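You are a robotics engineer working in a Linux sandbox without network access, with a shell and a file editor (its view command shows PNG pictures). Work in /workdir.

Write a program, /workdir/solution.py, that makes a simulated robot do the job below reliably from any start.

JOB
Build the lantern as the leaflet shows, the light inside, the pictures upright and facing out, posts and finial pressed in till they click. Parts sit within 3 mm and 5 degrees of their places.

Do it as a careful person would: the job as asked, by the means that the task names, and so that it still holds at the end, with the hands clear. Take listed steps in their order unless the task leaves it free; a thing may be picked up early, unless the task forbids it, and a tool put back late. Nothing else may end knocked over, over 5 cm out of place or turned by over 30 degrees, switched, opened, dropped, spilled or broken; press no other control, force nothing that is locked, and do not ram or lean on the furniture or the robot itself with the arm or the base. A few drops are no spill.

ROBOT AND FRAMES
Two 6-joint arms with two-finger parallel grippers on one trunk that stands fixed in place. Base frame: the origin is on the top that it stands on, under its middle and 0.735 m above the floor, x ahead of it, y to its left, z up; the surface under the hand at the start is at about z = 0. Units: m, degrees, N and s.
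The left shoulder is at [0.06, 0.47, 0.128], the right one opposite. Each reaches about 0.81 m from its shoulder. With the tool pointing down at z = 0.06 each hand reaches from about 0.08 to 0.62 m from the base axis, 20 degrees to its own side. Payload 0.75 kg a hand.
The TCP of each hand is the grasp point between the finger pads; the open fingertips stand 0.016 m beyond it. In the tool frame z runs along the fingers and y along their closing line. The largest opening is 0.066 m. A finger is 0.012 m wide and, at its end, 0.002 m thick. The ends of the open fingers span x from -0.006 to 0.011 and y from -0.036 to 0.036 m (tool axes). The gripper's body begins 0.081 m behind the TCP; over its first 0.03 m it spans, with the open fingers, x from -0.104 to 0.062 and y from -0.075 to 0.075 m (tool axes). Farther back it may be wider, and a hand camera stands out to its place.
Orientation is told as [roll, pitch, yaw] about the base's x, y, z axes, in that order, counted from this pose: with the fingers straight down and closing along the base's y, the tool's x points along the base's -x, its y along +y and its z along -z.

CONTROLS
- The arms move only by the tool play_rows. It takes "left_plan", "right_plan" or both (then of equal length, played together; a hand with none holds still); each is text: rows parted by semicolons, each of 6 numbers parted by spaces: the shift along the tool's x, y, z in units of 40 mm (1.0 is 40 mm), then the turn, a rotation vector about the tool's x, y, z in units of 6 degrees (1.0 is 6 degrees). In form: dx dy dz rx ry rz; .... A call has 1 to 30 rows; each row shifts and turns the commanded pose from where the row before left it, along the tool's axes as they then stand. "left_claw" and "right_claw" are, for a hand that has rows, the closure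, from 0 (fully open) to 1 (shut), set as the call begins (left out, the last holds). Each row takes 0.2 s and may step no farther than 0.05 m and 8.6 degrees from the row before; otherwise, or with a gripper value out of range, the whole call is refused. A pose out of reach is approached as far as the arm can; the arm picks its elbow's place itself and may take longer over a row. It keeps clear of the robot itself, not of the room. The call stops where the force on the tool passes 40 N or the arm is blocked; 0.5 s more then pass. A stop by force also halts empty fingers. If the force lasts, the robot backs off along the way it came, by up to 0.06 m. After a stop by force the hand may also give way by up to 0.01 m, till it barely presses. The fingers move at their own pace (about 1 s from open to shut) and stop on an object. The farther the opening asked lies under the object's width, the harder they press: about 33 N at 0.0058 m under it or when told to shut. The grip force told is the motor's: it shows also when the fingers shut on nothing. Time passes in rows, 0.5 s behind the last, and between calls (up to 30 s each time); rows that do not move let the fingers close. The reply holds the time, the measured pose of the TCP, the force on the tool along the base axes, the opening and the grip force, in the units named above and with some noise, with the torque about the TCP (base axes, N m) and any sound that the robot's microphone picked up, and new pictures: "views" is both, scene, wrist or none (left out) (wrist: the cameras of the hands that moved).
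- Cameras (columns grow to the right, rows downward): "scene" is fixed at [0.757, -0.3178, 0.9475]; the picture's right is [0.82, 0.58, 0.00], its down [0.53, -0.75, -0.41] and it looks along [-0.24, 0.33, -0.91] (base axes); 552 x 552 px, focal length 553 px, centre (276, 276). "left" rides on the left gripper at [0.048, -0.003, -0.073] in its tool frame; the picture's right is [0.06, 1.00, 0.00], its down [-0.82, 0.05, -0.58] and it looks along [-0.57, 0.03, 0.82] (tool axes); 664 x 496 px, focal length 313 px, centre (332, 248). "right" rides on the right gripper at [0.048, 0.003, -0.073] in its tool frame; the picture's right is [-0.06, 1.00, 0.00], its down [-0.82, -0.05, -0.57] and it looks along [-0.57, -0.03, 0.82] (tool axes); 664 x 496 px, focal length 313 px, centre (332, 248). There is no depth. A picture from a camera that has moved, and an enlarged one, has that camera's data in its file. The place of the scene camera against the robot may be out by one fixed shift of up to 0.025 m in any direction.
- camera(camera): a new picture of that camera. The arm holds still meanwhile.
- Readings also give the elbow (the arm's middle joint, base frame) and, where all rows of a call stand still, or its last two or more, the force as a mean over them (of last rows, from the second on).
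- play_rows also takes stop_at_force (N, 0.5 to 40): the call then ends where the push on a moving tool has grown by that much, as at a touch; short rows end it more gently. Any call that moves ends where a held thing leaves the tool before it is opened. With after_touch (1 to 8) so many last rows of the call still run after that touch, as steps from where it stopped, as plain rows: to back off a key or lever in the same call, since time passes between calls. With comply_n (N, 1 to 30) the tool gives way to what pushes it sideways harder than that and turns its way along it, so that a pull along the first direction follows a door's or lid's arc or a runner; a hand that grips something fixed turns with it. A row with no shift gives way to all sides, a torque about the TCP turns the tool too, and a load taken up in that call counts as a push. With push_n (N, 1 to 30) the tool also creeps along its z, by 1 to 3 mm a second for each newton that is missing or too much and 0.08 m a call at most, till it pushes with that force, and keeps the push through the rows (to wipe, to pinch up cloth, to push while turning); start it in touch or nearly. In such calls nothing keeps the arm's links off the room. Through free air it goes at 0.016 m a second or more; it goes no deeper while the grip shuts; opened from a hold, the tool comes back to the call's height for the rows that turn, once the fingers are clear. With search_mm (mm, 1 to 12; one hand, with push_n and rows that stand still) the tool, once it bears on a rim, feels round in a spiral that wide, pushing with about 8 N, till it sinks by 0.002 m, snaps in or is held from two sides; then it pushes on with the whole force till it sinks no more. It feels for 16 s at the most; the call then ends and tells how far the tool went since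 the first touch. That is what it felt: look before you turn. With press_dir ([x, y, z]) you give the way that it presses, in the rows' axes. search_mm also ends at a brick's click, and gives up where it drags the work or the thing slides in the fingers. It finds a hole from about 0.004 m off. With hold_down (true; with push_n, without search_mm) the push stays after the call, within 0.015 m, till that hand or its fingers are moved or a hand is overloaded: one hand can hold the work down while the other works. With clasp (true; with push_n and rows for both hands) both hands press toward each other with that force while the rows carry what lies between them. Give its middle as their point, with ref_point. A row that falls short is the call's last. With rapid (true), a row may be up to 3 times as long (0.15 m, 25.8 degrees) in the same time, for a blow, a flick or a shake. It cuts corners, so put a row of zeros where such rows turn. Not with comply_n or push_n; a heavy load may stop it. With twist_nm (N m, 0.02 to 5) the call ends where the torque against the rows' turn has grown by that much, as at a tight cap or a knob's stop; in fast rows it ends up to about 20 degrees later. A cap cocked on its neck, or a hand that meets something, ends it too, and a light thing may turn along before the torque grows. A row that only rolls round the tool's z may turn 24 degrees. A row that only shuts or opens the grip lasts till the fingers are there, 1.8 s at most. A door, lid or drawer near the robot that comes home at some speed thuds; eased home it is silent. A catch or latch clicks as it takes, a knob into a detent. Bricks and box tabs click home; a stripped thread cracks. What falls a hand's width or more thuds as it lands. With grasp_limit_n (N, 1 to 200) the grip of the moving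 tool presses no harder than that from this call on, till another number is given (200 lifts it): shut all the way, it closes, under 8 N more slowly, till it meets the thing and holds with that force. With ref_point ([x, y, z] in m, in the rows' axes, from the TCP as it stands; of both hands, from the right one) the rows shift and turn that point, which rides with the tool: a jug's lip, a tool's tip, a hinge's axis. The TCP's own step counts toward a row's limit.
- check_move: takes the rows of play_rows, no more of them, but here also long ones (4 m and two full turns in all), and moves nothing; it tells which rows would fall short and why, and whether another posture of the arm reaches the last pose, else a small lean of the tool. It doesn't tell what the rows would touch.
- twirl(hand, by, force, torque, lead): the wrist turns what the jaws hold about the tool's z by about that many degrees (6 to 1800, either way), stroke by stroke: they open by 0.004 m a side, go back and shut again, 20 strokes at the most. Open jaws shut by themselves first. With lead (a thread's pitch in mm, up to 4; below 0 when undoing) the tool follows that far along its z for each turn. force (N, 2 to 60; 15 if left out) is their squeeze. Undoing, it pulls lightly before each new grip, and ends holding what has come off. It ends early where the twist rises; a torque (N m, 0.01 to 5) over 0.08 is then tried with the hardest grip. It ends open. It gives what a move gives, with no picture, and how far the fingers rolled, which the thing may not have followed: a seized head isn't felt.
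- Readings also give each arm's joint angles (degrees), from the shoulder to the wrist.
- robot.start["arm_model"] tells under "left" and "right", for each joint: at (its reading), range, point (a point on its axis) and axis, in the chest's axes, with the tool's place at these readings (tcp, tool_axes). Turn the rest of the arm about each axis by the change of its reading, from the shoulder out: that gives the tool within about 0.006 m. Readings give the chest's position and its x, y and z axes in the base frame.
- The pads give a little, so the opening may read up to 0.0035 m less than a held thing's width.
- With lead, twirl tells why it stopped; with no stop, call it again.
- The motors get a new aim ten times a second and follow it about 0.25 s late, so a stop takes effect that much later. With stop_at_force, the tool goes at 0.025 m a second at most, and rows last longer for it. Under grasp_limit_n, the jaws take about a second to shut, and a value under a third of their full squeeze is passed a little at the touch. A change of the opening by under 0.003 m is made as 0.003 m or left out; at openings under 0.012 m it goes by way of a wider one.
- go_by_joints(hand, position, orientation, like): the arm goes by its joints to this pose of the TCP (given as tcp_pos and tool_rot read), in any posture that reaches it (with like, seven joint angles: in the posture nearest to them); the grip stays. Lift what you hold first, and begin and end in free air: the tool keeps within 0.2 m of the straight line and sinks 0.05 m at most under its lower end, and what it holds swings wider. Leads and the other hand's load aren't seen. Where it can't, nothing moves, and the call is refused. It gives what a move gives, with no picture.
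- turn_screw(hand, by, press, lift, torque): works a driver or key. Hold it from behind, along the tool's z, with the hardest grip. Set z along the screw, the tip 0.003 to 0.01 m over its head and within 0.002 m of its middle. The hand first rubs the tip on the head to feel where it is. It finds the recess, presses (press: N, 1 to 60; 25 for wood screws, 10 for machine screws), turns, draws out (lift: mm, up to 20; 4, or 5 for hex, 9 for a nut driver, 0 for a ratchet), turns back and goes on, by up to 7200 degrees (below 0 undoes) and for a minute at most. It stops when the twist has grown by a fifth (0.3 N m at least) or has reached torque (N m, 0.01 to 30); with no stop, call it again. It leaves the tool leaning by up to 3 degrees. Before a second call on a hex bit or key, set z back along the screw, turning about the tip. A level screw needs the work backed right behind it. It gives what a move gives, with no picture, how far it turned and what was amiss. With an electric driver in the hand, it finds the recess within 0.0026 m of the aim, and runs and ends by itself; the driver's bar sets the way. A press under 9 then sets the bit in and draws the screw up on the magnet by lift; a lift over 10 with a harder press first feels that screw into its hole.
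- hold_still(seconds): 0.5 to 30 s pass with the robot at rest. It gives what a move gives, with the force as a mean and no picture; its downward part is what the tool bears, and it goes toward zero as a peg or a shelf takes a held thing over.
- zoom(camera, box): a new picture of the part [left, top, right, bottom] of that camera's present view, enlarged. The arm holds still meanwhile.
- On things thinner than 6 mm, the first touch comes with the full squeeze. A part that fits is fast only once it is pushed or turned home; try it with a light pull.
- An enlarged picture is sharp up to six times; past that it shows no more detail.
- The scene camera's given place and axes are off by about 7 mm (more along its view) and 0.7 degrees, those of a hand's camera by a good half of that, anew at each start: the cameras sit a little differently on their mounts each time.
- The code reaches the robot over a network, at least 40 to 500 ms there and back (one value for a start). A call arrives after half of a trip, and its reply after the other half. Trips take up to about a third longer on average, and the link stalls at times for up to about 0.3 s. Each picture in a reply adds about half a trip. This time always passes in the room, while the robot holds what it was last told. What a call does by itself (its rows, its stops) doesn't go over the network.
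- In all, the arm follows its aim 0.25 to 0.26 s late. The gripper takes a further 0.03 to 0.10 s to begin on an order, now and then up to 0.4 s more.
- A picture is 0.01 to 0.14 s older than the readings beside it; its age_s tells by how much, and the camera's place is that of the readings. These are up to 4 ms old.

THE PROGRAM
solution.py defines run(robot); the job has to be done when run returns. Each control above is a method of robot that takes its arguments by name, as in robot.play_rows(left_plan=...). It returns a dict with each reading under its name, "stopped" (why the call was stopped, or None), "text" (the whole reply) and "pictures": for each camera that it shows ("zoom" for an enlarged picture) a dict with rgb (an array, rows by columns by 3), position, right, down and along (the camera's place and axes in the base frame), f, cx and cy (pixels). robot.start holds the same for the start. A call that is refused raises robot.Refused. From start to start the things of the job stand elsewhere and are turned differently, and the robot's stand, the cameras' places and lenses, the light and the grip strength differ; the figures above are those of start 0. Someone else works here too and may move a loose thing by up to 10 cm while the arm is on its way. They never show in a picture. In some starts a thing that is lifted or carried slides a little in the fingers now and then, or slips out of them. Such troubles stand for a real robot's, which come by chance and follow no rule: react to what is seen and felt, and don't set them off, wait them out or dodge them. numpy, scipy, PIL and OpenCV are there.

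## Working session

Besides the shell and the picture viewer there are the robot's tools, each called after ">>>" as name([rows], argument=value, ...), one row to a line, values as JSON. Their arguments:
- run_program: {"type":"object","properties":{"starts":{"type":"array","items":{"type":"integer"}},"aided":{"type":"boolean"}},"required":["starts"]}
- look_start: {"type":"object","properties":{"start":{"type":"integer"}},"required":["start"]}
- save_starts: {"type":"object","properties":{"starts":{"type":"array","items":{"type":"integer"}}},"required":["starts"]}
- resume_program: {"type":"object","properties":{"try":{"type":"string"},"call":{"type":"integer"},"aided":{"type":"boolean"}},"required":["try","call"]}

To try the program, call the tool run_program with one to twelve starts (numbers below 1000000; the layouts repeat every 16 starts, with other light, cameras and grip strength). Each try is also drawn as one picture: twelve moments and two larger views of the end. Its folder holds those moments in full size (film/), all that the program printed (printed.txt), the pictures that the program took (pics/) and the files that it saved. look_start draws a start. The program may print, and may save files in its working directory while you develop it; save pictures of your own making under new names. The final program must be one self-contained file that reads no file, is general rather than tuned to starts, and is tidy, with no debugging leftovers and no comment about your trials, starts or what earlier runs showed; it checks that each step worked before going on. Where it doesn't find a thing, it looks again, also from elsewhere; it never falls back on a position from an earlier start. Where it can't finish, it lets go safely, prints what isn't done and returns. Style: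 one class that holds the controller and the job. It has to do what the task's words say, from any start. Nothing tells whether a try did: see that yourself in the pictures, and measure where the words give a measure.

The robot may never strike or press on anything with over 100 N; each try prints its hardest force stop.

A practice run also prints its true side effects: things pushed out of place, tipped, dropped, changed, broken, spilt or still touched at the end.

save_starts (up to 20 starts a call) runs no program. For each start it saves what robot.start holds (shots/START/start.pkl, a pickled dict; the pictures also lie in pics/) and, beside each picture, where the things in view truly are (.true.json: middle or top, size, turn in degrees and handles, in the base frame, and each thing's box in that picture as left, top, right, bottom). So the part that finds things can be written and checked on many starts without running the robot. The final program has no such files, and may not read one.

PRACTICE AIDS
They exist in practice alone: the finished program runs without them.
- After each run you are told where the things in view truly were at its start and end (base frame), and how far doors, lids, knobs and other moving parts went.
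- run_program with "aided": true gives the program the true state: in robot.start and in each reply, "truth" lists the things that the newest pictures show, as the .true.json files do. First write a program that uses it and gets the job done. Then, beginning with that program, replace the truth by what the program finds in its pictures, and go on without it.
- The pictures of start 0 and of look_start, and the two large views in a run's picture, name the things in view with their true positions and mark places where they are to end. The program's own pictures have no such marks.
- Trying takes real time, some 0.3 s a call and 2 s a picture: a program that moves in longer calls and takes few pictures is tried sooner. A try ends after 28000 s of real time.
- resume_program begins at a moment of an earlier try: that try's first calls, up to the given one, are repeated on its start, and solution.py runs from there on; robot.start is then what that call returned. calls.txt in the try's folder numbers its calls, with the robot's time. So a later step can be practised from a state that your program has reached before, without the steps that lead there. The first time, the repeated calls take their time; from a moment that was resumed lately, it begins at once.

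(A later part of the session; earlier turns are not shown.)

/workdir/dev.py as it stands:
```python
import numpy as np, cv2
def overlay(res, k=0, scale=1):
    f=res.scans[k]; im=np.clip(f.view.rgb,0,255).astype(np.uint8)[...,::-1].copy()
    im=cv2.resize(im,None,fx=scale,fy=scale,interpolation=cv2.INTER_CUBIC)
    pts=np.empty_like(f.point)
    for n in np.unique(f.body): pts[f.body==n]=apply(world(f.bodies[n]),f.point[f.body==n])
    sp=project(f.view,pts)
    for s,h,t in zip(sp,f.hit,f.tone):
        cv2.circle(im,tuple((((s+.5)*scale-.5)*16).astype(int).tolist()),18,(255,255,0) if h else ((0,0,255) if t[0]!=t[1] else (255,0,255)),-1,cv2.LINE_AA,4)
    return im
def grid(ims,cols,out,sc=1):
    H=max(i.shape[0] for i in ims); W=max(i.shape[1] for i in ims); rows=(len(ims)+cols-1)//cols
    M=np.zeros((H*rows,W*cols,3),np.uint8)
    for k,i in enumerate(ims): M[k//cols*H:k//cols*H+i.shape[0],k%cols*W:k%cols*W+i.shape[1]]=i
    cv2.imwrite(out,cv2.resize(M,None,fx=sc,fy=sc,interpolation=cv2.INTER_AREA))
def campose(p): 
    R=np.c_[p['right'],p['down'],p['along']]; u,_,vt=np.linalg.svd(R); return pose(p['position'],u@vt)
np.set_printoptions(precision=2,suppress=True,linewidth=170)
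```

View /workdir/v/a.png

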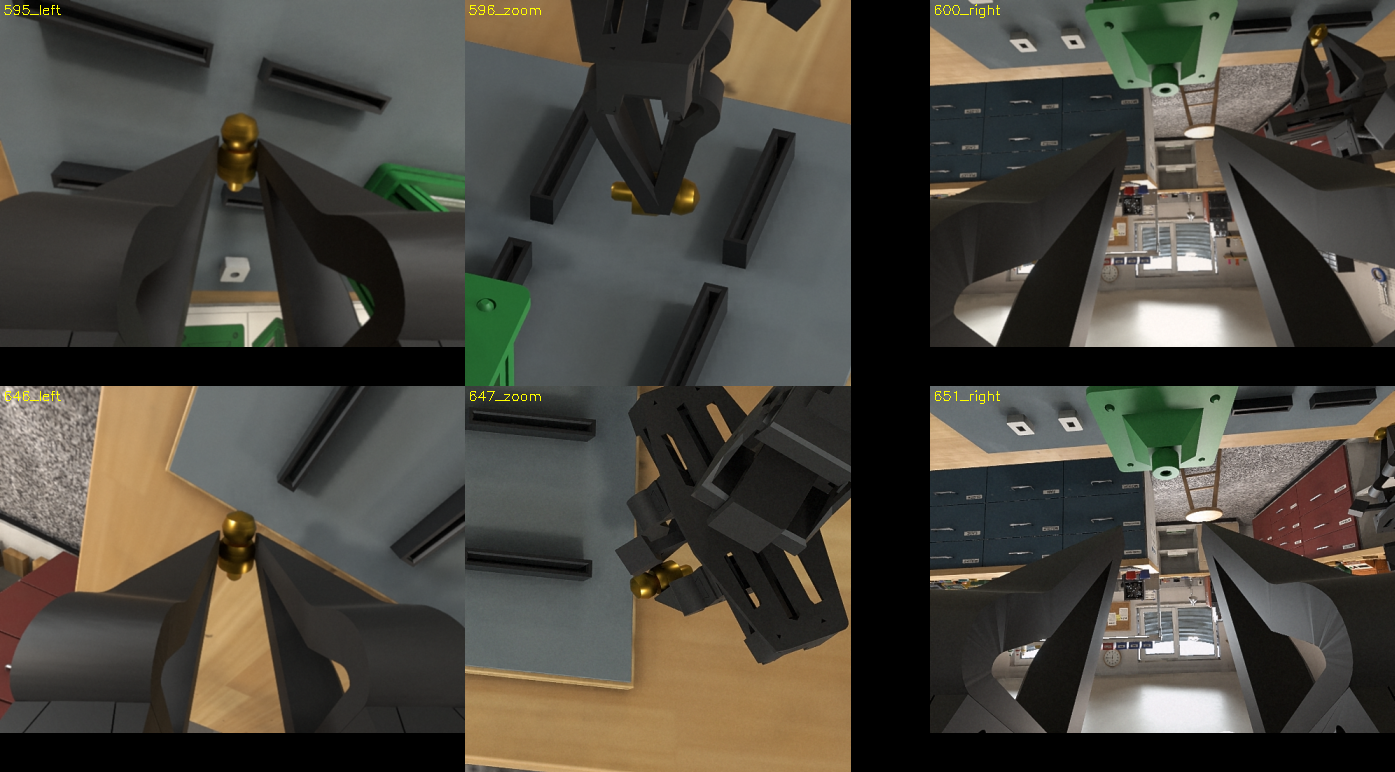

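```bash
cd /workdir && cat build.sh && ls
```

```text
#!/bin/bash
cd /workdir; cat src/*.py > solution.py
if [ "$1" = dev ]; then python3 - <<'P'
s=open('zdev.py').read().replace("exec(open('/workdir/zexp.py').read())",open('zexp.py').read()).replace("exec(open('/workdir/dev.py').read())",open('dev.py').read())
open('solution.py','a').write(s)
P
fi
python3 -m py_compile solution.py && wc -l solution.py
G.json
__pycache__
ba.py
build.sh
c_parts_dev.py
corpus.py
dev.py
drift.py
dry.py
e1.py
e2.py
ed1.py
ev.sh
exp_head.py
fin.py
geofit.py
kin.py
mont.py
off.py
picof.py
pics
pst.py
runs
shots
show.sh
sides.py
solution.py
solution_037.py
src
src_024
src_025
src_026
src_028
src_029
src_030
src_033
src_034
src_035
src_036
src_038
src_039
start0
sub.py
t1.py
t10.py
t11.py
t12.py
t13.py
t14.py
t15.py
t16.py
t17.py
t18.py
t19.py
t2.py
t20.py
t21.py
t22.py
t23.py
t24.py
t25.py
t26.py
t3.py
t30.py
t31.py
t32.py
t33.py
t34.py
t35.py
t36.py
t37.py
t38.py
t4.py
t40.py
t41.py
t42.py
t43.py
t44.py
t45.py
t5.py
t6.py
t7.py
t8.py
t9.py
tools_m.py
v
zdev.py
zexp.py
zexp_corpus.py
zexp_drop.py
zexp_full.py
```

```bash
cd /workdir && ./build.sh && awk 'length>120' solution.py | wc -l && grep -n "open(\|pickle\|truth\|import \|print(" solution.py | head -40 && sed -n 1,520p solution.py
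```

```text
2116 solution.py
0
6:import contextlib
7:import itertools
8:from collections import Counter
9:from operator import attrgetter, itemgetter
10:from types import SimpleNamespace
12:import cv2
13:import numpy as np
14:from scipy import ndimage
15:from scipy.linalg import block_diag
16:from scipy.sparse.csgraph import dijkstra
17:from scipy.spatial.distance import cdist
18:from scipy.spatial.transform import Rotation
2009:                print(f"Setback: {setback}.")
2107:            print(f"Giving up: {failure}.")
2112:        print(f"Not done: {undone}." if undone else "The lantern is built.")
"""Builds the lantern kit with two soft arms.

Every part has a small solid model. Fitting the edges of these models to the pictures tells
where the parts and the hands truly are; the arms are then steered by what is left to go.
"""
import contextlib
import itertools
from collections import Counter
from operator import attrgetter, itemgetter
from types import SimpleNamespace

import cv2
import numpy as np
from scipy import ndimage
from scipy.linalg import block_diag
from scipy.sparse.csgraph import dijkstra
from scipy.spatial.distance import cdist
from scipy.spatial.transform import Rotation

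MM = 0.001
DEG = np.pi / 180
HANDS = ("left", "right")
X, Y, Z = np.eye(3)
DOWN = np.diag([-1.0, 1.0, -1.0])
FIRST, COST = itemgetter(0), attrgetter("cost")
SETBACKS = RuntimeError, np.linalg.LinAlgError


# ---------------------------------------------------------------- poses

def unit(v):
    return np.asarray(v, float) / max(np.linalg.norm(v), 1e-12)


def turn(vector):
    """Rotation matrix of a rotation vector."""
    return cv2.Rodrigues(np.asarray(vector, float))[0]


def turn_vector(rot):
    return Rotation.from_matrix(rot).as_rotvec()


def about_z(a):
    c, s = np.cos(a), np.sin(a)
    return np.array([[c, -s, 0], [s, c, 0], [0, 0, 1]])


def about_y(a):
    c, s = np.cos(a), np.sin(a)
    return np.array([[c, 0, s], [0, 1, 0], [-s, 0, c]])


def pose(place=(0, 0, 0), rot=None):
    out = np.eye(4)
    out[:3, 3] = place
    if rot is not None:
        out[:3, :3] = rot
    return out


def inverse(a):
    return pose(-a[:3, :3].T @ a[:3, 3], a[:3, :3].T)


def apply(a, points):
    return np.asarray(points, float) @ a[:3, :3].T + a[:3, 3]


def shifted(a, shift):
    return pose(a[:3, 3] + shift, a[:3, :3])


def nudged(a, step):
    """The pose shifted by step[:3] and turned about its own origin by step[3:]."""
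    return pose(a[:3, 3] + step[:3], turn(step[3:]) @ a[:3, :3])


def step_between(a, b):
    return np.r_[b[:3, 3] - a[:3, 3], turn_vector(b[:3, :3] @ a[:3, :3].T)]


def pivoted(lever):
    """Takes a small step about a pivot to the step of a frame that lies a lever away from it."""
    return np.block([[np.eye(3), np.cross(lever, np.eye(3))], [np.zeros((3, 3)), np.eye(3)]])


def spread(mm, deg):
    """Covariance of a pose from its uncertainties in mm and degrees."""
    return np.diag(np.r_[np.broadcast_to(mm, 3) * MM, np.broadcast_to(deg, 3) * DEG] ** 2)


def node(name, at, mesh=None, parent=None, **more):
    """A frame in the world, with the solid that it carries; `at` is its pose in the parent."""
    return SimpleNamespace(name=name, at=at, mesh=mesh, parent=parent, **more)


def changed(item, **changes):
    return SimpleNamespace(**vars(item) | changes)


def world(item):
    return item.at if item.parent is None else world(item.parent) @ item.at


def rides_on(item, other):
    return item is not None and (item is other or rides_on(item.parent, other))


# ---------------------------------------------------------------- solid models (mm)

GREEN, HOLE, WHITE, GREY, BLACK, BOARD, WOOD, GOLD, OTHER = range(9)


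def ring(points, z, at=(0, 0)):
    points = np.asarray(points, float)
    return np.c_[points + at, np.full(len(points), float(z))]


def circle(radius, sides=24):
    angle = np.arange(sides) * 2 * np.pi / sides
    return radius * np.c_[np.cos(angle), np.sin(angle)]


def oblong(half_x, half_y=None, corner=0.0):
    half = np.array([half_x, half_x if half_y is None else half_y])
    signs = np.array([(1, 1), (-1, 1), (-1, -1), (1, -1)])
    if not corner:
        return signs * half
    arc = circle(corner, 16)
    return np.array([signs[k] * (half - corner) + arc[(4 * k + i) % 16]
                     for k in range(4) for i in range(5)])


def walls(rings, tone):
    """Faces between rings; rising rings face outward, sinking ones line a pit."""
    return [(tone, [np.array([a[i - 1], a[i], b[i], b[i - 1]])])
            for a, b in zip(rings, rings[1:]) for i in range(len(a))]


def solid(rings, tone, pits=()):
    top = [rings[-1]] + [pit[0] for pit in pits]
    return walls(rings, tone) + [(tone, top), (tone, [rings[0][::-1]])]


def pit(rings, tone):
    """A chamfered mouth in green, then a shaft with a floor."""
    return walls(rings[:2], GREEN) + walls(rings[1:], tone) + [(tone, [rings[-1]])]


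def lathe(profile, tone, sides=24, pits=()):
    return solid([ring(circle(r, sides), z) for r, z in profile], tone, pits)


def block(low, high, tone):
    low, high = np.array(low, float), np.array(high, float)
    outline = oblong(*(high - low)[:2] / 2)
    return solid([ring(outline, z, (low + high)[:2] / 2) for z in (low[2], high[2])], tone)


def mesh_of(faces):
    """Indexes the faces' corners and finds each edge with the faces on its two sides."""
    index, corners, loops, normals, sides = {}, [], [], [], {}
    for number, (_, face) in enumerate(faces):
        loops.append([])
        for loop in face:
            ids = []
            for point in loop:
                key = tuple(np.round(point, 4))
                if key not in index:
                    index[key] = len(corners)
                    corners.append(point)
                ids.append(index[key])
            loops[-1].append(np.array(ids))
            for a, b in zip(ids, ids[1:] + ids[:1]):
                if a != b:
                    sides.setdefault((min(a, b), max(a, b)), []).append(number)
        normals.append(unit(np.cross(face[0], np.roll(face[0], -1, axis=0)).sum(axis=0)))
    corners, normals = np.array(corners) * MM, np.array(normals)
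    pairs = np.array([(f[0], f[-1]) for f in sides.values()])
    bend = (normals[pairs[:, 0]] * normals[pairs[:, 1]]).sum(axis=1)
    return SimpleNamespace(
        corners=corners, loops=loops, normals=normals, tones=np.array([f[0] for f in faces]),
        anchors=corners[[loop[0][0] for loop in loops]], edges=np.array(list(sides)), pairs=pairs,
        sharp=(bend < np.cos(33 * DEG)) | (pairs[:, 0] == pairs[:, 1]))




# ---------------------------------------------------------------- the kit (mm)

PITCH, POST_BODY, PANEL_SIZE, ROOF_TOP = 38.0, 80.0, (3.1, 67.2, 79.0), 37.3
CORNERS = oblong(PITCH)
ALL_ROUND, QUARTER_ROUND = range(0, 360, 30), range(0, 90, 30)
# The slack in a resting part's height (mm) and tilt (degrees).
FLAT, LYING, LEANING = (0.3, 1), (0.8, 3), (5, 9)


def kind(faces, boxes, **more):
    """A solid to look for, with boxes (low, high, corner radius) to keep clear of.

    A loose part also has: the areas of its coloured patches, the share of its outline that a good fit finds, its
    middle and radius, the ways it can rest (tilt, height of the middle, yaws, slack), the width at which it is
    gripped, how many turns about its axis are alike, and how deep it enters its seat. One that clicks has the
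    push (N) that a grip on its sides can give, and the height of a ledge on which the fingertips can bear instead.
    """
    boxes = np.array([np.r_[np.add(low, high) / 2, np.subtract(high, low) / 2, corner] for low, high, corner in boxes])
    return dict(mesh=mesh_of(faces), boxes=boxes * MM, **more)


def column(half, low, high, corner=0.0):
    return (-half, -half, low), (half, half, high), corner


def board_kind():
    wood = solid([ring(oblong(149.8, 299.5), z) for z in (-11, -3.5)], WOOD)
    return kind(wood + [(BOARD, [ring(oblong(146.5, 297), 0)])], [((-150, -300, -11), (150, 300, 0), 0)])


def base_kind():
    sockets = [[ring(oblong(h), z, at) for h, z in ((5.38, 0), (4.17, -1.6), (4.17, -11))] for at in CORNERS]
    recess = [ring(circle(r, 32), z) for r, z in ((24, 0), (22.5, -1.3), (22.5, -10))]
    body = [ring(oblong(h, corner=c), z) for h, c, z in ((52, 6, -18), (52, 6, -10.01), (50, 4, -10), (50, 4, 0))]
    faces = solid(body, GREEN, sockets + [recess]) + pit(recess, GREEN)
    return kind(faces + [face for socket in sockets for face in pit(socket, HOLE)], [column(52, -18, 0, 6)],
                patches={GREEN: 0.011}, good=0.85, middle=Z * 20 * MM, radius=0.09,
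                rests=[(0, 38, ALL_ROUND, FLAT)])


def post_kind():
    def section(half):
        side = np.array([(8, -half), (4, -half), (4, half), (8, half), (8, 8)])
        return np.vstack([side @ turn(Z * k * np.pi / 2)[:2, :2].T for k in range(4)])

    body = solid([ring(section(h), z) for h, z in ((1.85, 0), (1.85, POST_BODY - 3.1), (3.35, POST_BODY))], GREEN)
    pin = lathe([(3.1, POST_BODY), (3.1, POST_BODY + 5), (1.5, POST_BODY + 7)], GREEN, 16)
    tenon = solid([ring(oblong(h), z) for h, z in ((2.8, -9), (4, -7.5), (4, 0))], GREEN)
    return kind(body + pin + tenon, [column(8, 0, POST_BODY), column(3.5, -9, POST_BODY + 7)],
                patches={GREEN: 0.0016}, good=0.76, middle=Z * 40 * MM, radius=0.05,
                rests=[(90, 8, ALL_ROUND, LYING), (78, 15, ALL_ROUND, LEANING), (102, 15, ALL_ROUND, LEANING),
                       (0, 51, QUARTER_ROUND, LYING)],
                width=0.016, turns=4, entry=0.009, push=36, ledge=POST_BODY)


def roof_kind():
    holes = [[ring(circle(3.6, 12), z, at) for z in (5, 0)] for at in CORNERS]
    plate = solid([ring(oblong(52, corner=6), z) for z in (0, 5)], GREEN, holes)
    cap = solid([ring(oblong(31), 5), ring(oblong(14), 22)], GREEN)
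    bore = [ring(circle(r, 16), ROOF_TOP - depth) for r, depth in ((5, 0), (4.1, 1.3), (4.1, 11))]
    neck = lathe([(12, 22), (12, ROOF_TOP)], GREEN, pits=[bore])
    faces = plate + cap + neck + pit(bore, HOLE) + [face for hole in holes for face in walls(hole, HOLE)]
    return kind(faces, [column(52, 0, 5, 6), column(27, 5, 12), column(21, 12, 17), column(15, 17, 22),
                        column(12, 22, ROOF_TOP, 12)],
                patches={GREEN: 0.011}, good=0.85, middle=Z * 10 * MM, radius=0.075,
                rests=[(0, 10, QUARTER_ROUND, FLAT), (0, 12, QUARTER_ROUND, LEANING)],
                width=0.024, turns=4, entry=0.007)


def puck_kind():
    faces = lathe([(22, 0), (22, 22.4)], WHITE, 32) + lathe([(9.1, 22.4), (7.8, 28), (4.6, 32)], GOLD, 16)
    return kind(faces, [column(22, 0, 22.4, 22), column(9, 22.4, 34, 9)],
                patches={GOLD: 2.5e-4, WHITE: 0.0018}, good=0.8, middle=Z * 20 * MM, radius=0.03,
                rests=[(0, 20, (0, 5), FLAT), (22, 25, ALL_ROUND[::2], LEANING), (90, 22, ALL_ROUND, LEANING)],
                width=0.044, turns=48, entry=0.01)


def finial_kind():
    profile = [(2.6, -9), (3.9, -7.5), (3.9, 0), (9, 0), (9, 10), (7, 13), (4, 13.2), (6.7, 15.6),
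               (7.8, 19.6), (6, 24.6), (1, 27)]
    return kind(lathe(profile, GOLD, 16), [column(4, -9, 0, 4), column(9, 0, 13, 9), column(7.5, 13, 26, 7.5)],
                patches={GOLD: 4e-4}, good=0.78, middle=Z * 10 * MM, radius=0.02,
                rests=[(91, 9, ALL_ROUND, LYING), (70, 11, ALL_ROUND, LEANING), (112, 11, ALL_ROUND, LEANING)],
                width=0.018, turns=48, entry=0.009, push=20, ledge=13)


def block_kind(size, tone, corner=0.0):
    x, y, z = size
    return kind(solid([ring(oblong(x / 2, y / 2, corner), level) for level in (0, z)], tone),
                [((-x / 2, -y / 2, 0), (x / 2, y / 2, z), corner)])


def panel_kind():
    return block_kind(PANEL_SIZE, WHITE) | dict(
        patches={WHITE: 0.005}, good=0.9, middle=Z * 40 * MM, radius=0.05,
        rests=[(50, 27, ALL_ROUND, LEANING), (20, 38, ALL_ROUND, LEANING), (0, 40, ALL_ROUND[:6], LYING),
               (90, 1.5, ALL_ROUND[:6], FLAT)],
        width=0.003, turns=1, entry=0.08)


KINDS = dict(board=board_kind(), base=base_kind(), post=post_kind(), roof=roof_kind(), puck=puck_kind(),
             finial=finial_kind(), panel=panel_kind(),
             holder=block_kind((24, 24, 11), GREY, 2), rack=block_kind((10.2, 75, 14), BLACK),
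             leaflet=kind(block((-4, -205, 0), (0, 205, 310), WHITE), [((-50, -212, 0), (4, 212, 315), 0)]))

# Places on the board, from the middle of its top.
POST_HOLDERS = [(x, y) for y in (-125, -195) for x in (7, 85)]
PANEL_RACKS = [(x, y) for y in (128.1, 230.3) for x in (0, 85)]
FINIAL_HOLDER = (-95, 130)
BOARD_TOP = 11 * MM


def thing(name, at, parent=None):
    return node(name, at, parent=parent, tracked=True, masks=True, cov=spread(0.3, 0.3), home=None, seat=None,
                lost=False, studied=True, clicked=False, seated=False, **KINDS[name])


def doubt(part, mm, deg):
    """Covariance of a part's pose, in its parent's axes.

    The base stands flat, round parts are not spun, and what is held turns about the fingertips.
    """
    axis = np.r_[0, 0, 0, part.at[:3, 2]]
    keep = np.eye(6) - 0.99 * np.outer(axis, axis) * (part.name in ("puck", "finial"))
    if part.name == "base":
        keep = np.diag((1, 1, 0.005, 0.005, 0.005, 1))
    if part.parent.name in HANDS:
        keep = pivoted(part.at[:3, 3] - PINCH) @ keep
    return keep @ spread(mm, deg) @ keep.T


# ---------------------------------------------------------------- the gripper (mm, tool frame)

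PINCH = np.array([3.5, 0, 12]) * MM
WIDEST, OPENING, RELEASE = 0.066, 0.016, 0.012
BACK, LIFT, HOVER, SLIDE = 0.04, 0.035, 0.024, 0.03
HEADROOM = 0.04
PLAIN, DETOUR = 7, 2.5
# How far (mm, degrees) a part may be off, in the order tried: in the fingers, where it lies, in a rack, in its seat.
SLIDES = [((1, 0.5, 1), (1, 2, 1)), ((4, 0.6, 4), (2, 10, 4)), ((10, 1, 10), (10, 20, 10))]
STRAYS = [(1.5, 2), (4, 6), (8, 12)]
LEANS = [((0.5, 1.5, 0.5), (0.5, 3, 1)), ((1.5, 3, 1), (1, 8, 2))]
SEATINGS = [((0.7, 0.7, 2), 1.5), ((2, 2, 5), 4)]
JOLT = 2, 2
TRIES, DARING = 8, 6 * MM
CLICKING, HANDED_OVER = ("post", "finial"), ("post", "panel")
# Depth of a panel's leading corner in its groove (mm), its shift toward the other post (mm), and its slant (degrees).
PANEL_ENTRY = [(-4, 1.2, 5), (-2, 1.2, 5), (0, 1.2, 5), (1.5, 1, 5), (3, 0, 5), (4, -1, 5), (5.5, -1.8, 5),
               (7, -2.2, 5), (9, -2.2, 4), (11, -1.8, 3), (13, -1, 2)]


def pinch(point, bearing, tilt, roll=0):
    """The tool's pose on a part when it pinches a point; a positive tilt has the camera on top."""
    rot = about_z(bearing * DEG) @ turn(X * roll * DEG) @ about_y(tilt * DEG) @ DOWN
    return pose(np.multiply(point, MM) - rot @ PINCH, rot)


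def leaning(tilt):
    return (tilt / 50) ** 2 + np.clip(-tilt / 30, 0, 1)


def over_ledge(height, tilt):
    """The pinch on a part's axis that has the lowest corner of the fingertips just over a ledge."""
    return pinch((0, 0, height + 1.5 + 4 * np.cos(tilt * DEG) + 5 * np.sin(abs(tilt) * DEG)), 0, tilt)


# (dislike, tool pose on the part)
GRIPS = dict(
    puck=[(leaning(tilt) + abs(roll) / 4, pinch((0, 0, 19), 0, tilt, roll))
          for tilt in range(-65, 66, 5) for roll in (0, -12, 12)]
    + [(leaning(tilt) + 5, pinch((0, 0, 20), bearing, tilt, roll))
       for tilt in range(-50, 51, 2) if abs(tilt) > 12 for bearing in (0, 2.5, 5) for roll in (-18, -13, 13, 18)],
    post=[(leaning(tilt), pinch((0, 0, 66), 0, tilt)) for tilt in range(-120, 121, 10)]
    + [(5, pinch((0, 0, z), 0, tilt)) for z in (40, 14) for tilt in range(-150, 151, 15)],
    roof=[(leaning(tilt), pinch((0, 0, 31), bearing, tilt))
          for tilt in range(-50, 51, 10) for bearing in range(0, 90, 15)],
    finial=[(leaning(tilt) / 2, pinch((0, 0, 9 if abs(tilt) < 75 else 11), 0, tilt)) for tilt in range(-140, 141, 10)]
    + [(leaning(tilt) / 2 + abs(roll) / 6, pinch((0, 0, 5), 0, tilt, roll))
       for tilt in range(-150, 151, 10) for roll in (-30, -15, 15, 30)],
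    panel=[((slant / 70) ** 2 + abs(y) / 60 + 0.3 * (side * (square + slant) < 0),
            pinch((0, y, z), 90 * side, side * (square + slant)))
           for y, z, square in ((0, 69, 0), (20, 69, 15), (-20, 69, -15), (24, 42, 90), (-24, 42, -90), (0, 10, 180))
           for slant in range(-75, 76, 15) for side in (1, -1)])


def finger_section(back):
    """Low x, high x, inner y and outer y of a finger that far back from its tip."""
    x0, x1 = -1.35 - 0.372 * min(back, 68), 8.65 + 0.198 * min(back, 68) + np.interp(back, (28, 42, 70), (0, 8, 3))
    return x0, x1, min(0.104 * back, 7), min(1.1 + 0.446 * back, 26)


def finger_mesh(side, backs):
    rings = []
    for back in backs:
        x0, x1, y0, y1 = finger_section(back)
        rings.append(ring([(x1, y1 * side), (x0, y1 * side), (x0, y0 * side), (x1, y0 * side)][::side], 16 - back))
    return mesh_of(solid(rings, BLACK))


def finger_balls():
    balls = []
    for back in (1, 4, 8, 13, 19, 26, 34, 43, 53, 64, 77, 90):
        x0, x1, y0, y1 = finger_section(back)
        radius = (y1 - y0) / 2 + 0.3
        balls += [(x, (y0 + y1) / 2, 16 - back, radius) for x in np.linspace(x0 + radius, x1 - radius, 3)]
    return np.array(balls) * MM


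FINGER_BALLS = finger_balls()
PALM_BALLS = MM * np.array(
    [(x, y, -92, 13) for x in (-10, 10) for y in np.linspace(-54, 54, 7)]
    + [(x, y, z, 7) for x in (-16, 0, 16) for y in (-69, 69) for z in (-87, -98)]
    + [(x, y, z, 16) for x, z in ((-96, -111), (-78, -119)) for y in (-9, 9)]
    + [(51, 0, -79, 13), (34, 0, -88, 10), (-55, 0, -122, 16), (-32, 0, -122, 20),
       (0, 0, -125, 30), (0, 0, -160, 31), (0, 0, -200, 38)])
PALM = mesh_of(block((-23, -75, -104), (23, 75, -81), BLACK) + block((-110, -22, -134), (-45, 22, -96), BLACK)
               + block((-45, -25, -225), (28, 25, -104), BLACK))
LENS = mesh_of(block((30, -9, -90), (62, 9, -69), BLACK))
FOREARM = mesh_of(block((-30, -30, -20), (30, 30, 300), BLACK))


def finger_pair(gap):
    finger = FINGER_BALLS + (0, gap / 2, 0, 0)
    return finger, finger * (1, -1, 1, 1)


def hand_balls(gap):
    """Balls (x, y, z, radius) that fill the gripper."""
    return np.vstack([*finger_pair(gap), PALM_BALLS])


def part_balls(part):
    """Points on the edges of a part's boxes, as balls without a radius."""
    points = []
    for box in part.boxes:
        half = box[3:6] - 0.3 * box[6] * (X + Y)
        steps = [np.linspace(-h, h, 2 + int(h / 0.012)) for h in half]
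        points += [(*(box[:3] + p), 0) for p in itertools.product(*steps) if np.isclose(np.abs(p), half).sum() > 1]
    return np.array(points)


def placed(at, balls):
    return np.c_[apply(at, balls[:, :3]), balls[:, 3]]


def boxes_of(things):
    """The things' boxes in the world: axes, middles, half sizes and corner radii."""
    rows = [(world(t)[:3, :3], apply(world(t), box[:3]), box[3:6], box[6]) for t in things for box in t.boxes]
    return [np.array(v) for v in zip(*rows)]


def all_gaps(balls, boxes):
    """How far each ball is from each box."""
    axes, middles, halves, corners = boxes
    local = balls[:, :3] @ np.hstack(axes) - np.einsum("bi,bij->bj", middles, axes).ravel()
    beyond = np.abs(local.reshape(len(balls), -1, 3)) - halves
    x, y, z = beyond[..., 0] + corners, beyond[..., 1] + corners, beyond[..., 2]
    flat = np.hypot(np.maximum(x, 0), np.maximum(y, 0)) + np.minimum(np.maximum(x, y), 0) - corners
    return np.hypot(np.maximum(flat, 0), np.maximum(z, 0)) + np.minimum(np.maximum(flat, z), 0) - balls[:, 3:]


def gaps(balls, boxes, table=True):
    """How far each ball is from the nearest box or the table."""
    return np.minimum(all_gaps(balls, boxes).min(axis=1), balls[:, 2] - balls[:, 3] if table else np.inf)


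def gap_between(a, b):
    return (cdist(a[:, :3], b[:, :3]) - a[:, 3:] - b[:, 3]).min()
# ---------------------------------------------------------------- fitting models to pictures

NEAR = 0.01
# The share of its outline that shows a thing to be where it was expected.
FOUND = 0.55
# With fewer edge samples than this, a thing counts as hidden.
HIDDEN = 12
#                 green hole white grey black board wood gold other
BRIGHTNESS = np.array([3, 0, 7, 6, 1, 3, 5, 4, 3])


def hues(rgb):
    """How green, golden and wood-coloured each colour is, from 0 to 1."""
    r, g, b = rgb[..., 0], rgb[..., 1], rgb[..., 2]
    green = np.clip(((g - np.maximum(r, b)) / (g + 12) - 0.08) / 0.1, 0, 1)
    warm = (r - b) / (r + 12)
    return green, np.clip((warm - 0.5) / 0.14, 0, 1), np.clip((warm - 0.24) / 0.1, 0, 1)


def view_of(picture, camera):
    rgb = cv2.GaussianBlur(picture["rgb"].astype(np.float32), (0, 0), 0.8)
    return SimpleNamespace(camera=camera, rgb=rgb, f=picture["f"], size=rgb.shape[1::-1],
                           centre=np.array([picture["cx"], picture["cy"]]) - 0.5)


def pixels(view, local):
    return view.centre + view.f * local[..., :2] / np.maximum(local[..., 2:], NEAR / 2)


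def project(view, points):
    return pixels(view, apply(inverse(world(view.camera)), points))


def frustum(view):
    """Planes (a, b, c, d) in the camera's frame that are positive inside the picture."""
    (cx, cy), (w, h), f = view.centre, view.size, view.f
    return np.array([(0, 0, 1, -NEAR), (f, 0, cx + 2, 0), (-f, 0, w + 1 - cx, 0),
                     (0, f, cy + 2, 0), (0, -f, h + 1 - cy, 0)])


def clipped(loop, planes):
    for plane in planes:
        level = loop @ plane[:3] + plane[3]
        if len(loop) == 0 or level.min() >= 0:
            continue
        kept = []
        for i in range(len(loop)):
            if (level[i - 1] < 0) != (level[i] < 0):
                kept.append(loop[i - 1] + (loop[i] - loop[i - 1]) * level[i - 1] / (level[i - 1] - level[i]))
            if level[i] >= 0:
                kept.append(loop[i])
        loop = np.array(kept).reshape(-1, 3)
    return loop


def render(view, bodies):
    """Which face of which body each pixel shows. The last face stands for the background."""
    w, h = view.size
    nearness = np.zeros((h, w), np.float32)
    shown = np.full((h, w), -1, np.int32)
    us = ((np.arange(w) - view.centre[0]) / view.f).astype(np.float32)
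    vs = ((np.arange(h) - view.centre[1]) / view.f).astype(np.float32)[:, None]
    eye, bounds = inverse(world(view.camera)), frustum(view)
```

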